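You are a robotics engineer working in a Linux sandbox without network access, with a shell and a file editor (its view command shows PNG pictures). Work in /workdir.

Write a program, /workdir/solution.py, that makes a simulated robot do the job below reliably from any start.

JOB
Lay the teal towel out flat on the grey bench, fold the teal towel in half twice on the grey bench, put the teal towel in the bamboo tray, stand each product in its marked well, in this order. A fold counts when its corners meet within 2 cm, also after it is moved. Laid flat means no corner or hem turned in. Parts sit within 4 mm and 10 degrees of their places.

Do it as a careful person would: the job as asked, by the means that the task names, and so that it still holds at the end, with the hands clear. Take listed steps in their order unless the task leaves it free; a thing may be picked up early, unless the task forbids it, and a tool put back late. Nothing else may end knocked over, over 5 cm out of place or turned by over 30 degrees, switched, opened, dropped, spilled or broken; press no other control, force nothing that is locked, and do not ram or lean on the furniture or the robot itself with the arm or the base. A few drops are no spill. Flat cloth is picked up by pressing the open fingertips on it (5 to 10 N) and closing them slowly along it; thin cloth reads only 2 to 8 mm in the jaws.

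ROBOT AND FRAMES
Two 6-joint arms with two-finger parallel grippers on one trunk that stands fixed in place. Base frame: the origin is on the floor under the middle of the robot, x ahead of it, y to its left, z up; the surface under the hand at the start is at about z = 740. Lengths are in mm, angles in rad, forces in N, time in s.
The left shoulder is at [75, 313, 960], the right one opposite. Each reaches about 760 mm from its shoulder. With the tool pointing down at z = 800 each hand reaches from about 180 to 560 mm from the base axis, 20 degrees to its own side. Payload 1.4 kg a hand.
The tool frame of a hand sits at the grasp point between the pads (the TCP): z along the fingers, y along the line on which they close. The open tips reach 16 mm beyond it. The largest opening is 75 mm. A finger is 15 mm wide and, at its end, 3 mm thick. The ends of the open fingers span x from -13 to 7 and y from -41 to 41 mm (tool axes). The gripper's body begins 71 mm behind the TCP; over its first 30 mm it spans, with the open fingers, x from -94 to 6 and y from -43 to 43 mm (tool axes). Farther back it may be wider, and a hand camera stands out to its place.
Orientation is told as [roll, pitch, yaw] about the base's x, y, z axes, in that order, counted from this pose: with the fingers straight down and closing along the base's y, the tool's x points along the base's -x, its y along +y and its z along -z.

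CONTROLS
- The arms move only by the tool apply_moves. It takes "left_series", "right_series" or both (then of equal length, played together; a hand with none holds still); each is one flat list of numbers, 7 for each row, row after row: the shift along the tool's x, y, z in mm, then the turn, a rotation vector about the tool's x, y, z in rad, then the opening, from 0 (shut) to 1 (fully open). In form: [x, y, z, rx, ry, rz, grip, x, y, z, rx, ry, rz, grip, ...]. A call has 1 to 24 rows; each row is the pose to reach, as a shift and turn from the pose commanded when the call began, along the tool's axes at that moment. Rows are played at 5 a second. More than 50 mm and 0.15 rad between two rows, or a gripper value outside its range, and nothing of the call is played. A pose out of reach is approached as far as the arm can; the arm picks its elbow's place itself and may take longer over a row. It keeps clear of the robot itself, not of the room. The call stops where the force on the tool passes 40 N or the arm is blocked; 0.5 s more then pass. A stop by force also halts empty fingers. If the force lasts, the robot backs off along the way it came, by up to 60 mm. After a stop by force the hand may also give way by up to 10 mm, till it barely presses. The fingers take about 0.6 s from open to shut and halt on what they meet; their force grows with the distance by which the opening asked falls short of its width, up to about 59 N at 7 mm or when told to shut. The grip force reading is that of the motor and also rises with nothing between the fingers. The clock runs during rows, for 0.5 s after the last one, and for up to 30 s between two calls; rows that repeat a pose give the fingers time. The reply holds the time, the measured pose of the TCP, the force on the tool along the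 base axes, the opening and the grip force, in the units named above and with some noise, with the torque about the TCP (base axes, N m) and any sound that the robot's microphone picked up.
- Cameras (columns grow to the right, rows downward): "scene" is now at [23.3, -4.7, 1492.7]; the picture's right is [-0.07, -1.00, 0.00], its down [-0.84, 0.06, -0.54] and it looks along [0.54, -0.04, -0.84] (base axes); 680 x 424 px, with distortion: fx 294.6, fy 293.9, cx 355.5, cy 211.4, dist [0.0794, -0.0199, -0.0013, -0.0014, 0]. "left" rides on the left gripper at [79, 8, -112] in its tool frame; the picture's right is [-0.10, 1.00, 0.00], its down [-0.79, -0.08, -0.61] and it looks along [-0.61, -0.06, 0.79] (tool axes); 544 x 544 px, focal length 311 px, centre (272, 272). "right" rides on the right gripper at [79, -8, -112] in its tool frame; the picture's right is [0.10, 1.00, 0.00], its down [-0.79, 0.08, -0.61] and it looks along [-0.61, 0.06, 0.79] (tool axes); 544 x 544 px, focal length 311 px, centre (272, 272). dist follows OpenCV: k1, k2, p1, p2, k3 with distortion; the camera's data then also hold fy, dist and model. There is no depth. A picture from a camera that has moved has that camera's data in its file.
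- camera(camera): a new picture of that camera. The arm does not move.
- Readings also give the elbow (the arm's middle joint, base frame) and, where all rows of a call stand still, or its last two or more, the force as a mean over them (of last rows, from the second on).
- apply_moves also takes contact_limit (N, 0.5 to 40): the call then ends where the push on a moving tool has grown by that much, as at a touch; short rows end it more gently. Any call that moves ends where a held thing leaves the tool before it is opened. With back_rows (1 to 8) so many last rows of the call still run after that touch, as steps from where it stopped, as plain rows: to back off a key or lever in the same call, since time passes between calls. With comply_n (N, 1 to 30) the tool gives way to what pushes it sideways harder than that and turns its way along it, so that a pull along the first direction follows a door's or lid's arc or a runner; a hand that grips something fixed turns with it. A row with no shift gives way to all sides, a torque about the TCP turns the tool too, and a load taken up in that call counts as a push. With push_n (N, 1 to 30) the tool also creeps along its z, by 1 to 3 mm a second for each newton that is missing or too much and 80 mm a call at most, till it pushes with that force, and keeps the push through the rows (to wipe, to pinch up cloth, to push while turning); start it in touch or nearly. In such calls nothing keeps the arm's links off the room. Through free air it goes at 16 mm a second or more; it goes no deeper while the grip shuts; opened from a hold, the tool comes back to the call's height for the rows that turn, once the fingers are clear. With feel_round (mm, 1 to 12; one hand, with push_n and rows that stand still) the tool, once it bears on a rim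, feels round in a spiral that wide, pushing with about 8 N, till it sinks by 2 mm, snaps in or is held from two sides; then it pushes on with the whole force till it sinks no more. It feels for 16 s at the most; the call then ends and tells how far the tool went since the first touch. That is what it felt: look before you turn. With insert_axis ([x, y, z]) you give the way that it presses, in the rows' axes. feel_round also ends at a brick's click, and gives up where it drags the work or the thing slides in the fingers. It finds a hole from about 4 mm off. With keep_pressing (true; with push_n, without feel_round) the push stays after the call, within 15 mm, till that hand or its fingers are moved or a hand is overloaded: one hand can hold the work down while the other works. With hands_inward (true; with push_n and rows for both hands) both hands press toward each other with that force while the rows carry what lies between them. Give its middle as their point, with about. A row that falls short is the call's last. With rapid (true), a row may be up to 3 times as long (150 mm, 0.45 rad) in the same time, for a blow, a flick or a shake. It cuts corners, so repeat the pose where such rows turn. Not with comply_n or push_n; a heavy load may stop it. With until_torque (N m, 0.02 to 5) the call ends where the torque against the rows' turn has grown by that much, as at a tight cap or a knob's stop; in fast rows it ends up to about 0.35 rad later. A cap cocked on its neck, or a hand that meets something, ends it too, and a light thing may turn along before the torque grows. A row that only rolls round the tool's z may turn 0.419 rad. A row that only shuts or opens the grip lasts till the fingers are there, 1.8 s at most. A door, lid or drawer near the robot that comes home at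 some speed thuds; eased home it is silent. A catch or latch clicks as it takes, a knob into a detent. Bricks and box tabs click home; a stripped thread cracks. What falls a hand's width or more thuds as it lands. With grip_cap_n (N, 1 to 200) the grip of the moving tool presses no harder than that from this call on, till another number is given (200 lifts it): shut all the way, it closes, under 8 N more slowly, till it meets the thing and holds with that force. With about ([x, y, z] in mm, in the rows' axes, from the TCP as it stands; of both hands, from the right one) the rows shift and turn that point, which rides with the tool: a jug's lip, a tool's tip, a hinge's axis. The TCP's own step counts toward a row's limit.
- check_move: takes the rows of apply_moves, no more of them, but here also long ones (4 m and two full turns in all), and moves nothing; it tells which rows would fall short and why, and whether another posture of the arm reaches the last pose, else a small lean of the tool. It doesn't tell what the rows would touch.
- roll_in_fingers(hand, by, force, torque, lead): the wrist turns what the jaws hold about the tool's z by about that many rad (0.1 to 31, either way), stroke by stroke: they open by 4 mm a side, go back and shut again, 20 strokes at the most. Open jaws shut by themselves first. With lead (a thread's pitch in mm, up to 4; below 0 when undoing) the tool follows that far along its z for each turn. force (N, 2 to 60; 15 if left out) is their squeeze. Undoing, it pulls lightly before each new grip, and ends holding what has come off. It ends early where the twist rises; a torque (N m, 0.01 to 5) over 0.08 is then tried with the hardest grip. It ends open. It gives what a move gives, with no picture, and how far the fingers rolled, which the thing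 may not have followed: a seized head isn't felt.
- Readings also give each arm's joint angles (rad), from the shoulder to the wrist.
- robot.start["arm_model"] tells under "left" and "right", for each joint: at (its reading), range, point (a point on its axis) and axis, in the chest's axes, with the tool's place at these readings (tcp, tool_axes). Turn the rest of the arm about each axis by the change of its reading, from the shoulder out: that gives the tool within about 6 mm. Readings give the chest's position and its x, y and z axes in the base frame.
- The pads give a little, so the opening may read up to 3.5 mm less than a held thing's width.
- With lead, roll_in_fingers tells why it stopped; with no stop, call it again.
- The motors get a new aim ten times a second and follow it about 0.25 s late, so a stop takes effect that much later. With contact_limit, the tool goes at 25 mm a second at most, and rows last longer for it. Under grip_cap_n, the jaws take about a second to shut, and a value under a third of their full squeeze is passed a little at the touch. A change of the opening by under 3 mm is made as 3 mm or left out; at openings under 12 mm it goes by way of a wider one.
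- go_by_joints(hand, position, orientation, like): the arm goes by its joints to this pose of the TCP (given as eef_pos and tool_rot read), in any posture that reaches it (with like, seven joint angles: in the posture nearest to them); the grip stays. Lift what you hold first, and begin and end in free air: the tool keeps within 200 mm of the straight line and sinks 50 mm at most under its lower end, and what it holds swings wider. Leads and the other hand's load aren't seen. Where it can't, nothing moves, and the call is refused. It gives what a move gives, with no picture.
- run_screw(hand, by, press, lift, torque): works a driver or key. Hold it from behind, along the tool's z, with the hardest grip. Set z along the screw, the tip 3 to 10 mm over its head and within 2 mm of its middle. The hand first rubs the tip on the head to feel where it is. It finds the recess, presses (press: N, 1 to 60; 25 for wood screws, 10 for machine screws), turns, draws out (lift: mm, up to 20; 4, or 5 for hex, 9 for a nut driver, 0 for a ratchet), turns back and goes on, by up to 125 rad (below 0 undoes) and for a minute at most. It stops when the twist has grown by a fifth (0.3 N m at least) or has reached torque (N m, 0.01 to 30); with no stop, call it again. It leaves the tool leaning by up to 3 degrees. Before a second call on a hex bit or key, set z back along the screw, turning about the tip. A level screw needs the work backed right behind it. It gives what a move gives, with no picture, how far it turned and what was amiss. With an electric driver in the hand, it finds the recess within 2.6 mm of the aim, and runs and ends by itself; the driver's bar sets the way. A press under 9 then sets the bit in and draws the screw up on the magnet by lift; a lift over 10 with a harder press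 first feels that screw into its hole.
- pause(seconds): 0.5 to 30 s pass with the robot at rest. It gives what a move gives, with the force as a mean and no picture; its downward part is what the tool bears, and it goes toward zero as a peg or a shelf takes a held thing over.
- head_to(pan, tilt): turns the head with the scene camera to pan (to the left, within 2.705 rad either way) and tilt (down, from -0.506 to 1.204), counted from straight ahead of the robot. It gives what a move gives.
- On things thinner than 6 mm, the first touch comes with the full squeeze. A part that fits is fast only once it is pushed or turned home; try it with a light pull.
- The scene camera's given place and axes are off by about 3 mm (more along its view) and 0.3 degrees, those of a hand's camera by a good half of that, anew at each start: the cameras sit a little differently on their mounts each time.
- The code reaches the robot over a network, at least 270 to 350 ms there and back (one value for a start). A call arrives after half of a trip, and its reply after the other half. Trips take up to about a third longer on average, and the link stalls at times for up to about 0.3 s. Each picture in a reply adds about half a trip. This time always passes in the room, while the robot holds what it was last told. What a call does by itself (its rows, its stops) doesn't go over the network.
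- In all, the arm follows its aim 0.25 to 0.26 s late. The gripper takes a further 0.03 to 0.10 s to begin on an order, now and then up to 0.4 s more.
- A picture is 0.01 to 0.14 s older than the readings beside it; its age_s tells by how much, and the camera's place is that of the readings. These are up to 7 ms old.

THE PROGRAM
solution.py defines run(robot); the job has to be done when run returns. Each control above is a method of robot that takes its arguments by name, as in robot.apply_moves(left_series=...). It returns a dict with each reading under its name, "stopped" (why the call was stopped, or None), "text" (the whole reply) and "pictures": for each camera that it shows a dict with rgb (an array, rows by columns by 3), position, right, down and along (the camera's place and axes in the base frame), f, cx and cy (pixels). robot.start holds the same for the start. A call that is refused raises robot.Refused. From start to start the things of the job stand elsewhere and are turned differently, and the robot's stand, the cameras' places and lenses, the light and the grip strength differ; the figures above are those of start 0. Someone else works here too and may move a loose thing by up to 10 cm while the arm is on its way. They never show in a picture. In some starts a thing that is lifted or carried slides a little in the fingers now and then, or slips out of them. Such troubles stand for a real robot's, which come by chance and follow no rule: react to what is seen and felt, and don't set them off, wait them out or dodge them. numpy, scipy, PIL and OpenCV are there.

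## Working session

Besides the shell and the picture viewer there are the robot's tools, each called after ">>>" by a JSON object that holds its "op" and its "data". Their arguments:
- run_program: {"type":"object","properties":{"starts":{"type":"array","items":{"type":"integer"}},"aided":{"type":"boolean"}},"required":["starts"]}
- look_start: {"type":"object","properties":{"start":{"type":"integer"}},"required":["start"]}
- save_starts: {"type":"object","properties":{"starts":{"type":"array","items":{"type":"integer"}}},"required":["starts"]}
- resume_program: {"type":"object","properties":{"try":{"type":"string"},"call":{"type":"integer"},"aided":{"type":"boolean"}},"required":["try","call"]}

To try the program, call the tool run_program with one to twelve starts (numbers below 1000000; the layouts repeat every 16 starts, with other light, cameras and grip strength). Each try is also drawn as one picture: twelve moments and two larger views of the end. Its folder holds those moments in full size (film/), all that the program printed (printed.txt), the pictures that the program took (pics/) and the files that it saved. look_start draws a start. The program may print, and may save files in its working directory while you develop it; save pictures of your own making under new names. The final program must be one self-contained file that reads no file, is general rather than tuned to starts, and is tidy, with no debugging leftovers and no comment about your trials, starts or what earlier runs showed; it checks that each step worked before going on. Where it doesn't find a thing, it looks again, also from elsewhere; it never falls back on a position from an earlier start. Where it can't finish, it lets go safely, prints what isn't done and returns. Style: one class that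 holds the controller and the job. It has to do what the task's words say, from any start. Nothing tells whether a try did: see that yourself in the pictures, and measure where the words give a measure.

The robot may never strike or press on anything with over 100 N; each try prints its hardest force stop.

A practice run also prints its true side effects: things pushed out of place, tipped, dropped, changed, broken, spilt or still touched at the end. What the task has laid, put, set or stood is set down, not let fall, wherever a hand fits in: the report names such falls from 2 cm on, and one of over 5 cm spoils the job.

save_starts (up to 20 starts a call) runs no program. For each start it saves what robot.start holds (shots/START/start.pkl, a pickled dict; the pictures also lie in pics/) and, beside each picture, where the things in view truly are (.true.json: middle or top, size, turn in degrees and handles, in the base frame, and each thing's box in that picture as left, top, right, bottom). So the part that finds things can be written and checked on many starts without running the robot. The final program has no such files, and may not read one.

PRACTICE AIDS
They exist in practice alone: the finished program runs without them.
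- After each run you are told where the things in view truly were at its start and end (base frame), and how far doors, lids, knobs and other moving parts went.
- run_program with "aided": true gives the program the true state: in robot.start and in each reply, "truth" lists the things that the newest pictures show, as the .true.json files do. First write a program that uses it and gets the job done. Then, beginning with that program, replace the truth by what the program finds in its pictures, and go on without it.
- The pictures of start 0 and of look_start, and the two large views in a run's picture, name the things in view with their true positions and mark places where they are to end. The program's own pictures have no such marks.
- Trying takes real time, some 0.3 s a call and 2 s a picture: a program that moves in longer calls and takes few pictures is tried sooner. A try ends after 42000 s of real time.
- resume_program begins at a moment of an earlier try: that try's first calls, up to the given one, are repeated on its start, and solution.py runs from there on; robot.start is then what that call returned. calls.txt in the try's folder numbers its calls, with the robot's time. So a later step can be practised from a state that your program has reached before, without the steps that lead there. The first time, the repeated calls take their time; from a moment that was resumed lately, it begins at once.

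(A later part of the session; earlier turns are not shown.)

View /workdir/tmp/a.png

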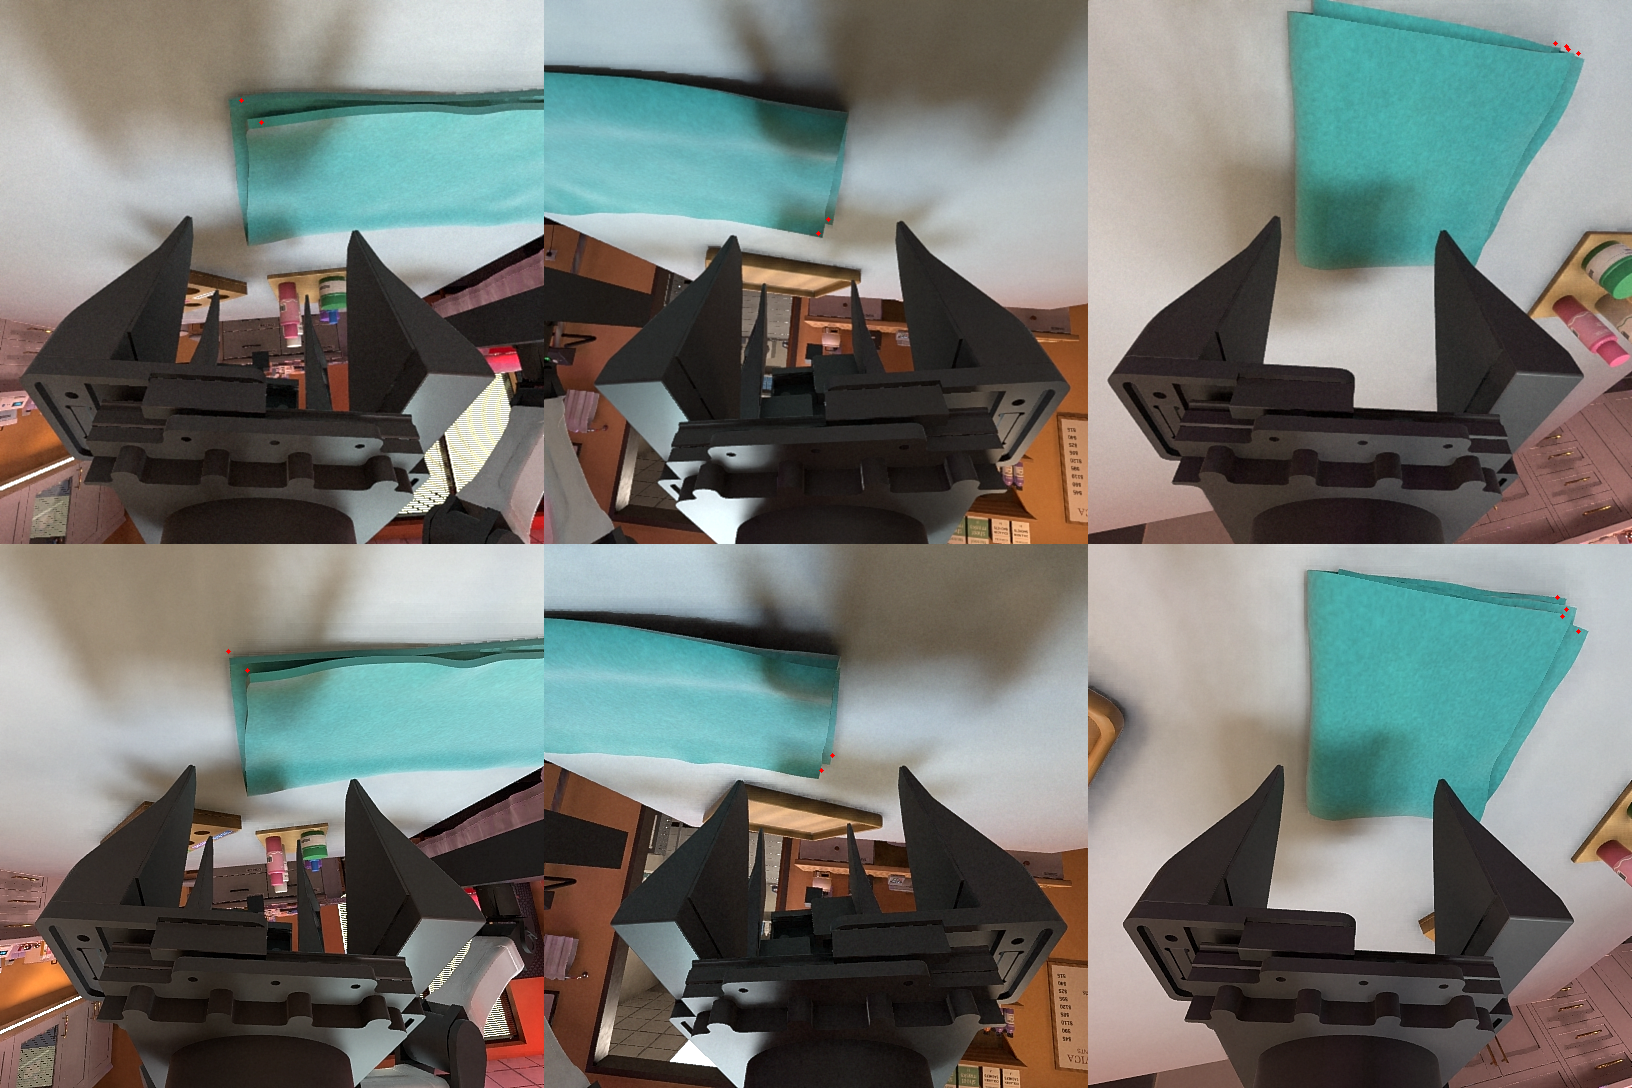

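```bash
cd /workdir; ls; wc -l src/*.py dev/x10.py dev/x12.py dev/dbg.py; cat src/a_head.py src/b_arm.py
```

```text
dev
pics
runs
shots
solution.py
src
src_bak_0155
src_bak_060
start0
tmp
  307 src/a_head.py
  165 src/b_arm.py
  289 src/c_see.py
   79 src/d_towel.py
  137 src/d_wares.py
  314 src/e_cloth.py
   64 src/f_wares.py
  225 src/g_place.py
   32 dev/x10.py
   29 dev/x12.py
   49 dev/dbg.py
 1690 total
"""Lay the towel flat, fold it twice, put it in the tray and stand the products in the caddy.

Lengths are in mm and angles in degrees, unless a name or comment says otherwise. A pose is a pair
(position, rotation matrix) in the base frame. The job thinks in true poses: the arms' joint offsets
are measured with the cameras first, and every command and reading is corrected for them.
"""
from functools import cache
from itertools import product

import cv2
import numpy as np
from scipy.ndimage import gaussian_filter1d, minimum_filter1d
from scipy.spatial.transform import Rotation

HANDS = ("left", "right")
SIDE = {"left": 1, "right": -1}
UP = np.array([0.0, 0.0, 1.0])
TOOL_DOWN = np.diag([-1.0, 1.0, -1.0])
TIP = 16.0          # the fingertips reach this far beyond the TCP
OPEN = 75.0
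BENCH = 740.0
CLOTH = 745.0       # the top of one layer of towel
SAFE = 912.0        # from this height a hand and what it holds pass over the tallest product
DECK = (155, 865)   # the robot's own deck ends at this x and this z
TOWEL = 315.0
CADDY_TOP = 760.0
WELL_FLOOR = 747.0
WOOD = np.array([0.80, 0.56, 0.31])  # colours are relative to the bench's grey

# Balls (x, y, z, radius) in the tool frame that cover the camera, the wrist and the gripper's body.
BALLS = np.array([[92, 0, -115, 20], [-44, 0, -166, 42], [-44, 0, -110, 42],
                  [-5, 28, -80, 18], [-5, -28, -80, 18], [-85, 28, -80, 18], [-85, -28, -80, 18]])

# By the number of layers: where a corner is pinched (along and across), the opening, the fingers' roll, how much
# that grows as they close, and their least tilt.
PINCHES = {1: (19, 16, 42, 5, 0, 0), 2: (13, 17, 54, 8, 14, 35), 4: (18, 76, 66, 14, 22, 0)}
# By the number of layers and the hand: how far short of the near corner the hand lets go, and how far inwards.
# The first fold is laid a little askew, as the outer layer loses that much on its longer way round the second.
FOLDS = {1: {"right": (32, 10), "left": (31, -11)}, 2: {"right": (28, -6), "left": (28, -3)}}

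SPINS = range(-180, 180, 20)  # the grasps that are considered for a product
TILTS = (0, 10, 20, 30, 35, 40, 45, 50, 55, 60)
ANY_TILTS = range(-130, 131, 10)
TIGHT = -10         # the least clearance of a grasp that is tried
NUDGES = ((0, 0), (-1.2, 0), (1.5, 0), (0, 0), (-3, 0), (3, 0), (0, 1.5), (0, -1.5))  # ahead and aside, try by try
GRIP = 30           # N
# The hand camera's views of things near the left arm and far from it: distance, yaw, tilt and roll.
NEAR_VIEWS = [(260, 70, 20, 0), (260, 0, 20, 0), (260, -70, 20, 0)]
FAR_VIEWS = [(280, -60, 20, 30), (340, 0, 35, 0), (280, 60, 20, -30)]

# Each product's radius and height, the radius of its cap and the cap's colour.
SHAPES = {
    "cleanser": (16, 88, 11.2, (1.15, 1.10, 1.05)),
    "toner": (14, 80, 9.8, (1.15, 0.60, 0.80)),
    "serum": (12, 66, 8.4, (1.00, 0.48, 0.16)),
    "mask": (21, 42, 20.7, (0.42, 0.90, 0.58)),
    "cream": (18, 40, 17.7, (0.60, 0.38, 0.80)),
    "eye gel": (9.5, 56, 6.6, (0.33, 0.53, 0.85)),
}

# Each product's well in the caddy's frame (x, y, radius) and the colour of the well's label.
WELLS = {
    "cleanser": (-64, 38.3, 17.2, (1.12, 1.06, 1.00)),
    "toner": (0, 38.3, 15.2, (0.95, 0.42, 0.52)),
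    "serum": (64, 38.3, 13.2, (0.95, 0.40, 0.12)),
    "mask": (-64, -23.9, 22.2, (0.35, 0.75, 0.45)),
    "cream": (0, -23.9, 19.2, (0.60, 0.37, 0.72)),
    "eye gel": (64, -23.9, 10.7, (0.30, 0.45, 0.75)),
}


# ------------------------------------------------------------------ geometry

def heading(angle):
    return np.array([np.cos(np.radians(angle)), np.sin(np.radians(angle)), 0.0])


def bearing(v):
    return np.degrees(np.arctan2(v[1], v[0]))


def unit(v):
    return v / np.maximum(np.linalg.norm(v, axis=-1, keepdims=True), 1e-9)


def at_height(p, z):
    return np.array([p[0], p[1], z], float)


def turn(vector):
    return Rotation.from_rotvec(vector).as_matrix()


def rotvec(R):
    return Rotation.from_matrix(R).as_rotvec()


def halfway(R, S):
    return turn(rotvec(S @ R.T) / 2) @ R


def swing(a, b):
    """The least rotation that takes the direction a to b."""
    return turn(unit(np.cross(a, b)) * np.arccos(np.clip(unit(a) @ unit(b), -1, 1)))


def wrapped(angle):
    return (angle + 180) % 360 - 180


def facing(yaw=0.0, tilt=0.0, roll=0.0):
    """A tool orientation. With a positive tilt the fingers point towards yaw, away from the camera."""
    return Rotation.from_euler("ZYX", [yaw, -tilt, roll], degrees=True).as_matrix() @ TOOL_DOWN


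def leaning(R, towards, angle):
    """R with the fingers swung by angle towards a bearing."""
    return turn(np.radians(angle) * heading(towards - 90)) @ R


def by_tips(p, R):
    """The pose that puts the middle of the fingertips at p."""
    return np.asarray(p, float) - TIP * R[:, 2], R


def in_base(tool, held):
    """A product's pose in the base frame, from the tool's pose and its own in the tool's frame."""
    p, R = tool
    return np.r_[p + R @ held[:3], R @ held[3:]]


def in_tool(tool, pose):
    p, R = tool
    return np.r_[(pose[:3] - p) @ R, pose[3:] @ R]


def arm_base(hand):
    return np.array([60.0, 300.0 * SIDE[hand], 960.0])


def arm_joints(hand, p, R):
    """A point on each joint's axis, the axes, the share of each of the arm's ten errors (six offsets and
    four gains) in each joint's angle, and the angle that is left to the nearest joint limit."""
    base = arm_base(hand)
    wrist = p - 166.5 * R[:, 2] - 44.3 * R[:, 0]
    out = heading(bearing(wrist - base))
    across = np.cross(UP, out)
    pitch = np.arctan2(R[:, 2] @ out, R[2, 2]) % (2 * np.pi)
    link = out * np.sin(pitch) + UP * np.cos(pitch)
    shoulder, knuckle = base + 20 * out, wrist - 73.8 * link
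    span = knuckle - shoulder
    bend = np.arccos(np.clip((span @ span - 264 ** 2 - 252.2 ** 2) / (2 * 264 * 252.2), -1, 1))
    lift = np.arctan2(span @ out, span[2]) - np.arctan2(252.2 * np.sin(bend), 264 + 252.2 * np.cos(bend))
    elbow = shoulder + 264 * (out * np.sin(lift) + UP * np.cos(lift))
    normal = np.cross(across, link)
    roll = np.arctan2(R[:, 0] @ np.cross(R[:, 2], normal), R[:, 0] @ normal)
    spare = min(1.536 - abs(pitch - lift - bend - 0.24), 2.06 - abs(roll), 2.8 - bend,
                (510 - np.linalg.norm(span)) / 150)
    gains = np.eye(6, 4) * [np.arctan2(out[1], out[0]), lift - 0.6, bend - 1.5, pitch - lift - bend - 0.8]
    return (np.array([base, shoulder, elbow, knuckle, wrist, wrist]),
            np.array([UP, across, across, across, -normal, R[:, 2]]), np.c_[np.eye(6), gains], np.degrees(spare))


def wrist_balls(hand, p, R):
    """Balls (x, y, z, radius) that cover the hand, the wrist and its motors."""
    pivots, axes, _, _ = arm_joints(hand, p, R)
    return np.r_[np.c_[BALLS[:, :3] @ R.T + p, BALLS[:, 3]],
                 [[*(pivots[4] + 72 * axes[4]), 40], [*pivots[3], 45], [*(0.7 * pivots[3] + 0.3 * pivots[2]), 40]]]


def hand_balls(opening):
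    """Balls (x, y, z, radius) in the tool frame that cover the hand closely; the fingers' ends come first."""
    fingers = [(x, side * (opening / 2 + y), z, 2) for z, thick, back in
               ((15, 2, -7), (0, 6, -22), (-16, 11, -40), (-32, 17, -59), (-50, 25, -80), (-70, 25, -80))
               for side in (-1, 1) for x in (5, back / 2, back) for y in (1, thick)]
    body = [(x, y, z, 12) for x in (-6, -44, -82) for y in (-31, -10, 10, 31) for z in (-83, -105)]
    return np.r_[fingers, body, [(x, 0, -108, 12) for x in (15, 35, 55)], BALLS[:3]]


def project(view, points):
    """Pixels of points; points behind the camera land far outside the picture."""
    x, y, z = np.moveaxis((np.asarray(points, float) - view["eye"]) @ view["axes"], -1, 0)
    x, y = (np.where(z > 10, v / np.maximum(z, 10), 9).clip(-2, 2) for v in (x, y))
    k1, k2, p1, p2 = view["dist"][:4]
    r = x * x + y * y
    s = 1 + k1 * r + k2 * r * np.minimum(r, 2.5)
    return np.stack([x * s + 2 * p1 * x * y + p2 * (r + 2 * x * x),
                     y * s + 2 * p2 * x * y + p1 * (r + 2 * y * y)], -1) * view["focal"] + view["centre"]


def locate(view, pixels, z):
    """The points at height z that show at these pixels."""
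    aim = (np.asarray(pixels, float) - view["centre"]) / view["focal"]
    ray = aim.copy()
    for _ in range(8):
        points = view["eye"] + 100 * np.concatenate([ray, np.ones_like(ray[..., :1])], -1) @ view["axes"].T
        ray += aim - (project(view, points) - view["centre"]) / view["focal"]
    rays = points - view["eye"]
    return view["eye"] + rays * ((z - view["eye"][2]) / np.minimum(rays[..., 2], -1e-6))[..., None]


def sample(image, pixels, outside=0):
    """Image values at an array of pixels with two leading dimensions."""
    return cv2.remap(image, pixels.astype("f4"), None, cv2.INTER_LINEAR, borderValue=(outside,) * 3)


def ground(x0, x1, y0, y1, z, step):
    """A level grid of points: its columns run along x and its rows along y."""
    x, y = np.meshgrid(np.arange(x0, x1, step), np.arange(y0, y1, step))
    return np.dstack([x, y, np.full(x.shape, z)]).astype(float)


def placed(pose, points):
    """Points of a thing's own frame in the base frame; its pose is (x, y, yaw)."""
    return np.asarray(points, float) @ turn(np.radians(pose[2]) * UP).T + at_height(pose, 0)


# ------------------------------------------------------------------ edge models
# An edge model is a list of (candidates, normal, contrast, coarse). Of the candidate points the one that lies
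# outermost in a picture makes the edge; contrast weighs the colour step that is met going along the normal.

def box_edges(half, profile, contrast, spacing, margin, coarse=True, centre=(0, 0), sides=(0, 90, 180, 270)):
    edges = []
    for angle in sides:
        normal, along = heading(angle), heading(angle + 90)
        reach, length = abs(normal[:2] @ half), abs(along[:2] @ half) - margin
        for t in np.linspace(-length, length, max(3, int(2 * length / spacing))):
            points = [at_height(centre, z) + (reach + out) * normal + t * along for out, z in profile]
            edges.append(((points * 3)[:3], normal, contrast, coarse))
    return edges


def caddy_edges():
    edges = box_edges((100, 65), [(0, BENCH), (0, CADDY_TOP)], (-0.6, 0, 1), 8, 6)
    for x, y, radius, colour in WELLS.values():
        for normal in map(heading, range(0, 360, 12)):
            edges.append(([(x, y, CADDY_TOP) + radius * normal] * 3, normal, (1, 0.7, 0.3), False))
        edges += box_edges((25.2, 5.8), [(0, CADDY_TOP)], unit(WOOD - colour), 6, 3, False, (x, label_row(y)))
    return edges


def label_row(well_y):
    return 13.8 if well_y > 0 else -54.9


def product_model(name):
    """A product as seen from the side, with x across, y towards the camera and z along its axis from its middle:
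    points on its edges, the edges' directions, the end face that each needs in view, and points in its cap."""
    radius, height, cap, _ = SHAPES[name]
    top = height / 2
    edges = [((side * (radius if z < top - 21 else cap), 0, z), UP, 0)
             for side in (-1, 1) for z in np.r_[np.linspace(5 - top, top - 24, 5), top - 13, top - 5]]
    for angle in range(15, 360, 30):
        edges.append((cap * heading(angle) + top * UP, heading(angle + 90), angle > 180))
    for angle in range(30, 360, 60):
        edges.append(((radius - 0.7) * heading(angle) - top * UP, heading(angle + 90), -(angle > 180)))
    inside = [(x * cap, y * cap, top + z) for x, y, z in ((0, 0.3, -2), (-0.6, 0, -4), (0.6, 0, -4), (0, 1, -8))]
    return *(np.array(column, float) for column in zip(*edges)), np.array(inside)


def product_outline(name, pose, eye):
    """Points on a product's exact outline as seen from the eye, the outline's normals there, and each point's
    part: 0 for the sides, 1 for the foot and 2 for the cap's end."""
    radius, height, cap, _ = SHAPES[name]
    axis = unit(pose[3:])
    across = unit(np.cross(eye - pose[:3], axis))
    towards = np.cross(axis, across)
    z = np.r_[3:height - 24:2, height - 11:height - 1:2][:, None]
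    r = np.where(z < height - 24, radius, cap)
    sine = (r / ((eye - pose[:3]) @ towards)).clip(0, 1)
    normals = [sine * towards + side * np.sqrt(1 - sine ** 2) * across for side in (-1, 1)]
    points = [pose[:3] + (z - height / 2) * axis + r * normal for normal in normals]
    angles = np.radians(np.arange(4, 360, 8))[:, None]
    out = np.cos(angles) * across + np.sin(angles) * towards
    for end, r, rounding in ((-axis, radius, 2.0), (axis, cap, 0.8)):
        rim = pose[:3] + (height / 2 - rounding) * end + (r - rounding) * out
        outermost = ((eye - rim) * out).sum(1) * ((eye - rim) @ end) < 0
        normal = unit(np.cross(np.cross(axis, out), eye - rim))
        normal *= np.sign((normal * (out + end)).sum(1, keepdims=True))
        points.append((rim + rounding * normal)[outermost])
        normals.append(normal[outermost])
    return np.concatenate(points), np.concatenate(normals), np.repeat([0, 0, 1, 2], list(map(len, points)))


def underside(name, poses):
    """The height of a product's lowest point."""
    x, y, z = unit(poses[..., 3:]).T
    return poses[..., 2] - SHAPES[name][1] / 2 * abs(z) - SHAPES[name][0] * np.hypot(x, y)


def righted(pose):
    """A product's pose, made upright if it nearly is."""
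    return np.r_[pose[:3], UP] if pose[5] > 0.99 else pose


def chroma(rgb):
    log = np.log(np.asarray(rgb, "f4") + 0.06)
    return log - log.mean(-1, keepdims=True)


EDGES = {name: [np.array(column) for column in zip(*edges)] for name, edges in {
    "bench": box_edges((425, 596), [(0, BENCH)], (-0.3, -0.3, -0.3), 12, 15),
    "tray": box_edges((120, 120), [(0, BENCH), (0, BENCH + 20), (-2, BENCH + 22)], (-0.6, 0, 1), 8, 16),
    "caddy": caddy_edges(),
}.items()}
FURNITURE = list(EDGES)


class Unfinished(Exception):
    """A step of the job can't be completed."""


class Job:
    """The controller of the two arms and the job that it does."""

    def __init__(self, robot):
        self.robot = robot
        self.reading = robot.start
        self.errors = {hand: np.zeros(10) for hand in HANDS}  # of the joints' readings, see arm_joints
        self.mounts = {camera: np.zeros(6) for camera in HANDS + ("scene",)}
        self.sent = {hand: self.read_pose(hand) for hand in HANDS}  # the commanded poses, in the readings' terms
        self.opening = {hand: OPEN for hand in HANDS}
        self.things = {}    # name: (x, y, yaw)
        self.products = {}  # name: middle and axis, as last seen
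        self.stood = set()  # the products that are in their wells
        self.head = robot.start["head pan, tilt"]
        self.taken_at = None  # where the left hand can set down the product that it holds
        self.lane = 0.0     # y of the middle of the free strip of bench in front of the robot

    # -------------------------------------------------------------- poses

    def read_pose(self, hand):
        angles = self.reading[hand + "_tool_rot"]
        return np.array(self.reading[hand + "_eef_pos"]), Rotation.from_euler("xyz", angles).as_matrix() @ TOOL_DOWN

    def true_pose(self, hand, p, R):
        """Where the tool truly is when it reads as (p, R)."""
        pivots, axes, shares, _ = arm_joints(hand, p, R)
        for pivot, twist in zip(pivots[::-1], turn(axes * (shares @ self.errors[hand])[:, None])[::-1]):
            p, R = pivot + twist @ (p - pivot), twist @ R
        return p, R

    def as_read(self, hand, p, R):
        """How the tool reads when it truly is at (p, R)."""
        read_p, read_R = p, R
        for _ in range(4):
            true_p, true_R = self.true_pose(hand, read_p, read_R)
            read_p, read_R = read_p + p - true_p, turn(rotvec(R @ true_R.T @ read_R))
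        return read_p, read_R

    def pose(self, hand):
        return self.true_pose(hand, *self.read_pose(hand))

    def aim(self, hand, shift=(0, 0, 0)):
        """The commanded pose, shifted."""
        p, R = self.true_pose(hand, *self.sent[hand])
        return p + shift, R

    def tips(self, hand):
        p, R = self.pose(hand)
        return p + TIP * R[:, 2]

    def gap(self, hand):
        return self.reading[hand + "_finger_gap"]

    def room(self, hand, p, R):
        """How well a pose keeps clear of the joint limits, the robot's deck and the bench; below zero it doesn't."""
        balls, radii = BALLS[:, :3] @ R.T + p, BALLS[:, 3]
        deck = np.maximum(balls[:, 0] - DECK[0], balls[:, 2] - DECK[1]) - radii
        return min(arm_joints(hand, *self.as_read(hand, p, R))[3], deck.min() / 2, (balls[:, 2] - radii - BENCH).min())

    def eased(self, hand, tips, R):
        """The pose with the fingertips at tips and, of the orientations near R that have room, the nearest."""
        out = bearing(np.asarray(tips) - arm_base(hand))
        best = (-np.inf, None)
        for twist, lean in sorted(product((0, 6, -6, 12, -12, 20, -20), (0, 7, -7, 14, -14, 21, 28, 36, 45)),
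                                  key=np.linalg.norm):
            pose = by_tips(tips, leaning(turn(np.radians(twist) * UP) @ R, out, lean))
            room = self.room(hand, *pose)
            if room > 3:
                return pose
            best = max(best, (room, pose), key=lambda option: option[0])
        return best[1]

    def station(self, spots):
        """Poses for the hands' (fingertips, orientation): eased, and leaning inwards if the wrists would meet."""
        for lean in range(0, 36, 5):
            middle = np.mean([tips for tips, _ in spots.values()], 0)
            poses = {hand: self.eased(hand, tips, leaning(R, bearing(middle - tips), lean))
                     for hand, (tips, R) in spots.items()}
            if len(poses) == 1:
                break
            a, b = (wrist_balls(hand, *self.as_read(hand, *pose)) for hand, pose in poses.items())
            if (np.linalg.norm(a[:, None, :3] - b[:, :3], axis=2) - a[:, 3:] - b[:, 3]).min() > 35:
                break
        return poses

    # -------------------------------------------------------------- moving

    def play(self, rows, **options):
        """Play each hand's rows of (position, rotation, opening in mm). Tells whether they all ran."""
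        for first in range(0, len(next(iter(rows.values()))), 24):
            series = {}
            for hand, own in rows.items():
                origin, frame = self.sent[hand]
                numbers = series[hand + "_series"] = []
                for p, R, self.opening[hand] in own[first:first + 24]:
                    p, R = self.sent[hand] = self.as_read(hand, p, R)
                    numbers += np.r_[(p - origin) @ frame, rotvec(frame.T @ R), self.opening[hand] / OPEN].tolist()
            self.reading = self.robot.apply_moves(**series, **options)
            ran = not self.reading["stopped"] and "out of reach" not in self.reading["text"]
            if not ran or "push_n" in options:
                self.sent.update({hand: self.read_pose(hand) for hand in rows})
            if not ran:
                return False
        return True

    def move(self, paths, step=40, opening=None, rest=1, **options):
        """Move the hands together, each through its list of poses, in rows of at most step mm."""
        rows = {hand: [self.aim(hand)] for hand in paths}
        for poses in zip(*paths.values()):
            legs = {hand: (*rows[hand][-1], p - rows[hand][-1][0], rotvec(R @ rows[hand][-1][1].T))
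                    for hand, (p, R) in zip(paths, poses)}
            count = 1 + int(max(max(np.linalg.norm(shift) / step, np.linalg.norm(twist) / 0.13)
                                for _, _, shift, twist in legs.values()))
            for hand, (p, R, shift, twist) in legs.items():
                rows[hand] += [(p + shift * i / count, turn(twist * i / count) @ R) for i in range(1, count + 1)]
        return self.play({hand: [(*pose, self.opening[hand] if opening is None else opening)
                                 for pose in own[1:] + own[-1:] * rest] for hand, own in rows.items()}, **options)

    def shift(self, hands, by, **options):
        return self.move({hand: [self.aim(hand, by)] for hand in hands}, **options)

    def carry(self, stations, **options):
        """Move through stations, each the (fingertips, orientation) of every hand that moves."""
        poses = [self.station(spots) for spots in stations]
        return self.move({hand: [pose[hand] for pose in poses] for hand in poses[0]}, **options)

    def travel(self, poses, **options):
        """Take the hands to these poses by a way that passes over everything on the bench. Where the arms are
        stopped, they back away from the robot and from each other and try again."""
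        for _ in range(3):
            stations = [{} for _ in range(6)]
            for hand, (p, R) in poses.items():
                start, start_R = self.aim(hand)
                start, end = start + TIP * start_R[:, 2], p + TIP * R[:, 2]
                middle_R = halfway(start_R, R)
                if np.linalg.norm(rotvec(R @ start_R.T)) > 2:  # the short way round may pass the wrist's stop
                    middle_R = facing(bearing((start + end) / 2 - arm_base(hand)), 20)
                turns = start_R, halfway(start_R, middle_R), middle_R, halfway(middle_R, R), R
                for station, tips, own_R in zip(stations, np.linspace(start, end, 5), turns):
                    station[hand] = at_height(tips, max(tips[2], SAFE - TIP)), own_R
                stations[-1][hand] = end, R
            self.carry(stations, **options)
            off = max(np.linalg.norm(self.tips(hand) - tips) for hand, (tips, _) in stations[-1].items())
            if 12 < off < 35:
                self.sent.update({hand: self.read_pose(hand) for hand in poses})
                self.carry(stations[-1:], **options)
            if off < 35:
                return True
            for hand in poses:
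                ahead = np.clip(340 - self.pose(hand)[0][0], -30, 45)
                self.shift([hand], (ahead, 15 * SIDE[hand], 25), step=15)
        return False

    def park(self, hands=HANDS):
        """Move the hands out of the scene camera's view of the bench."""
        places = {hand: np.array([260, 470 * SIDE[hand], 960]) for hand in hands}
        poses = {hand: (p, facing()) for hand, p in places.items() if np.linalg.norm(self.pose(hand)[0] - p) > 20}
        if poses:
            self.travel(poses, step=46)
```

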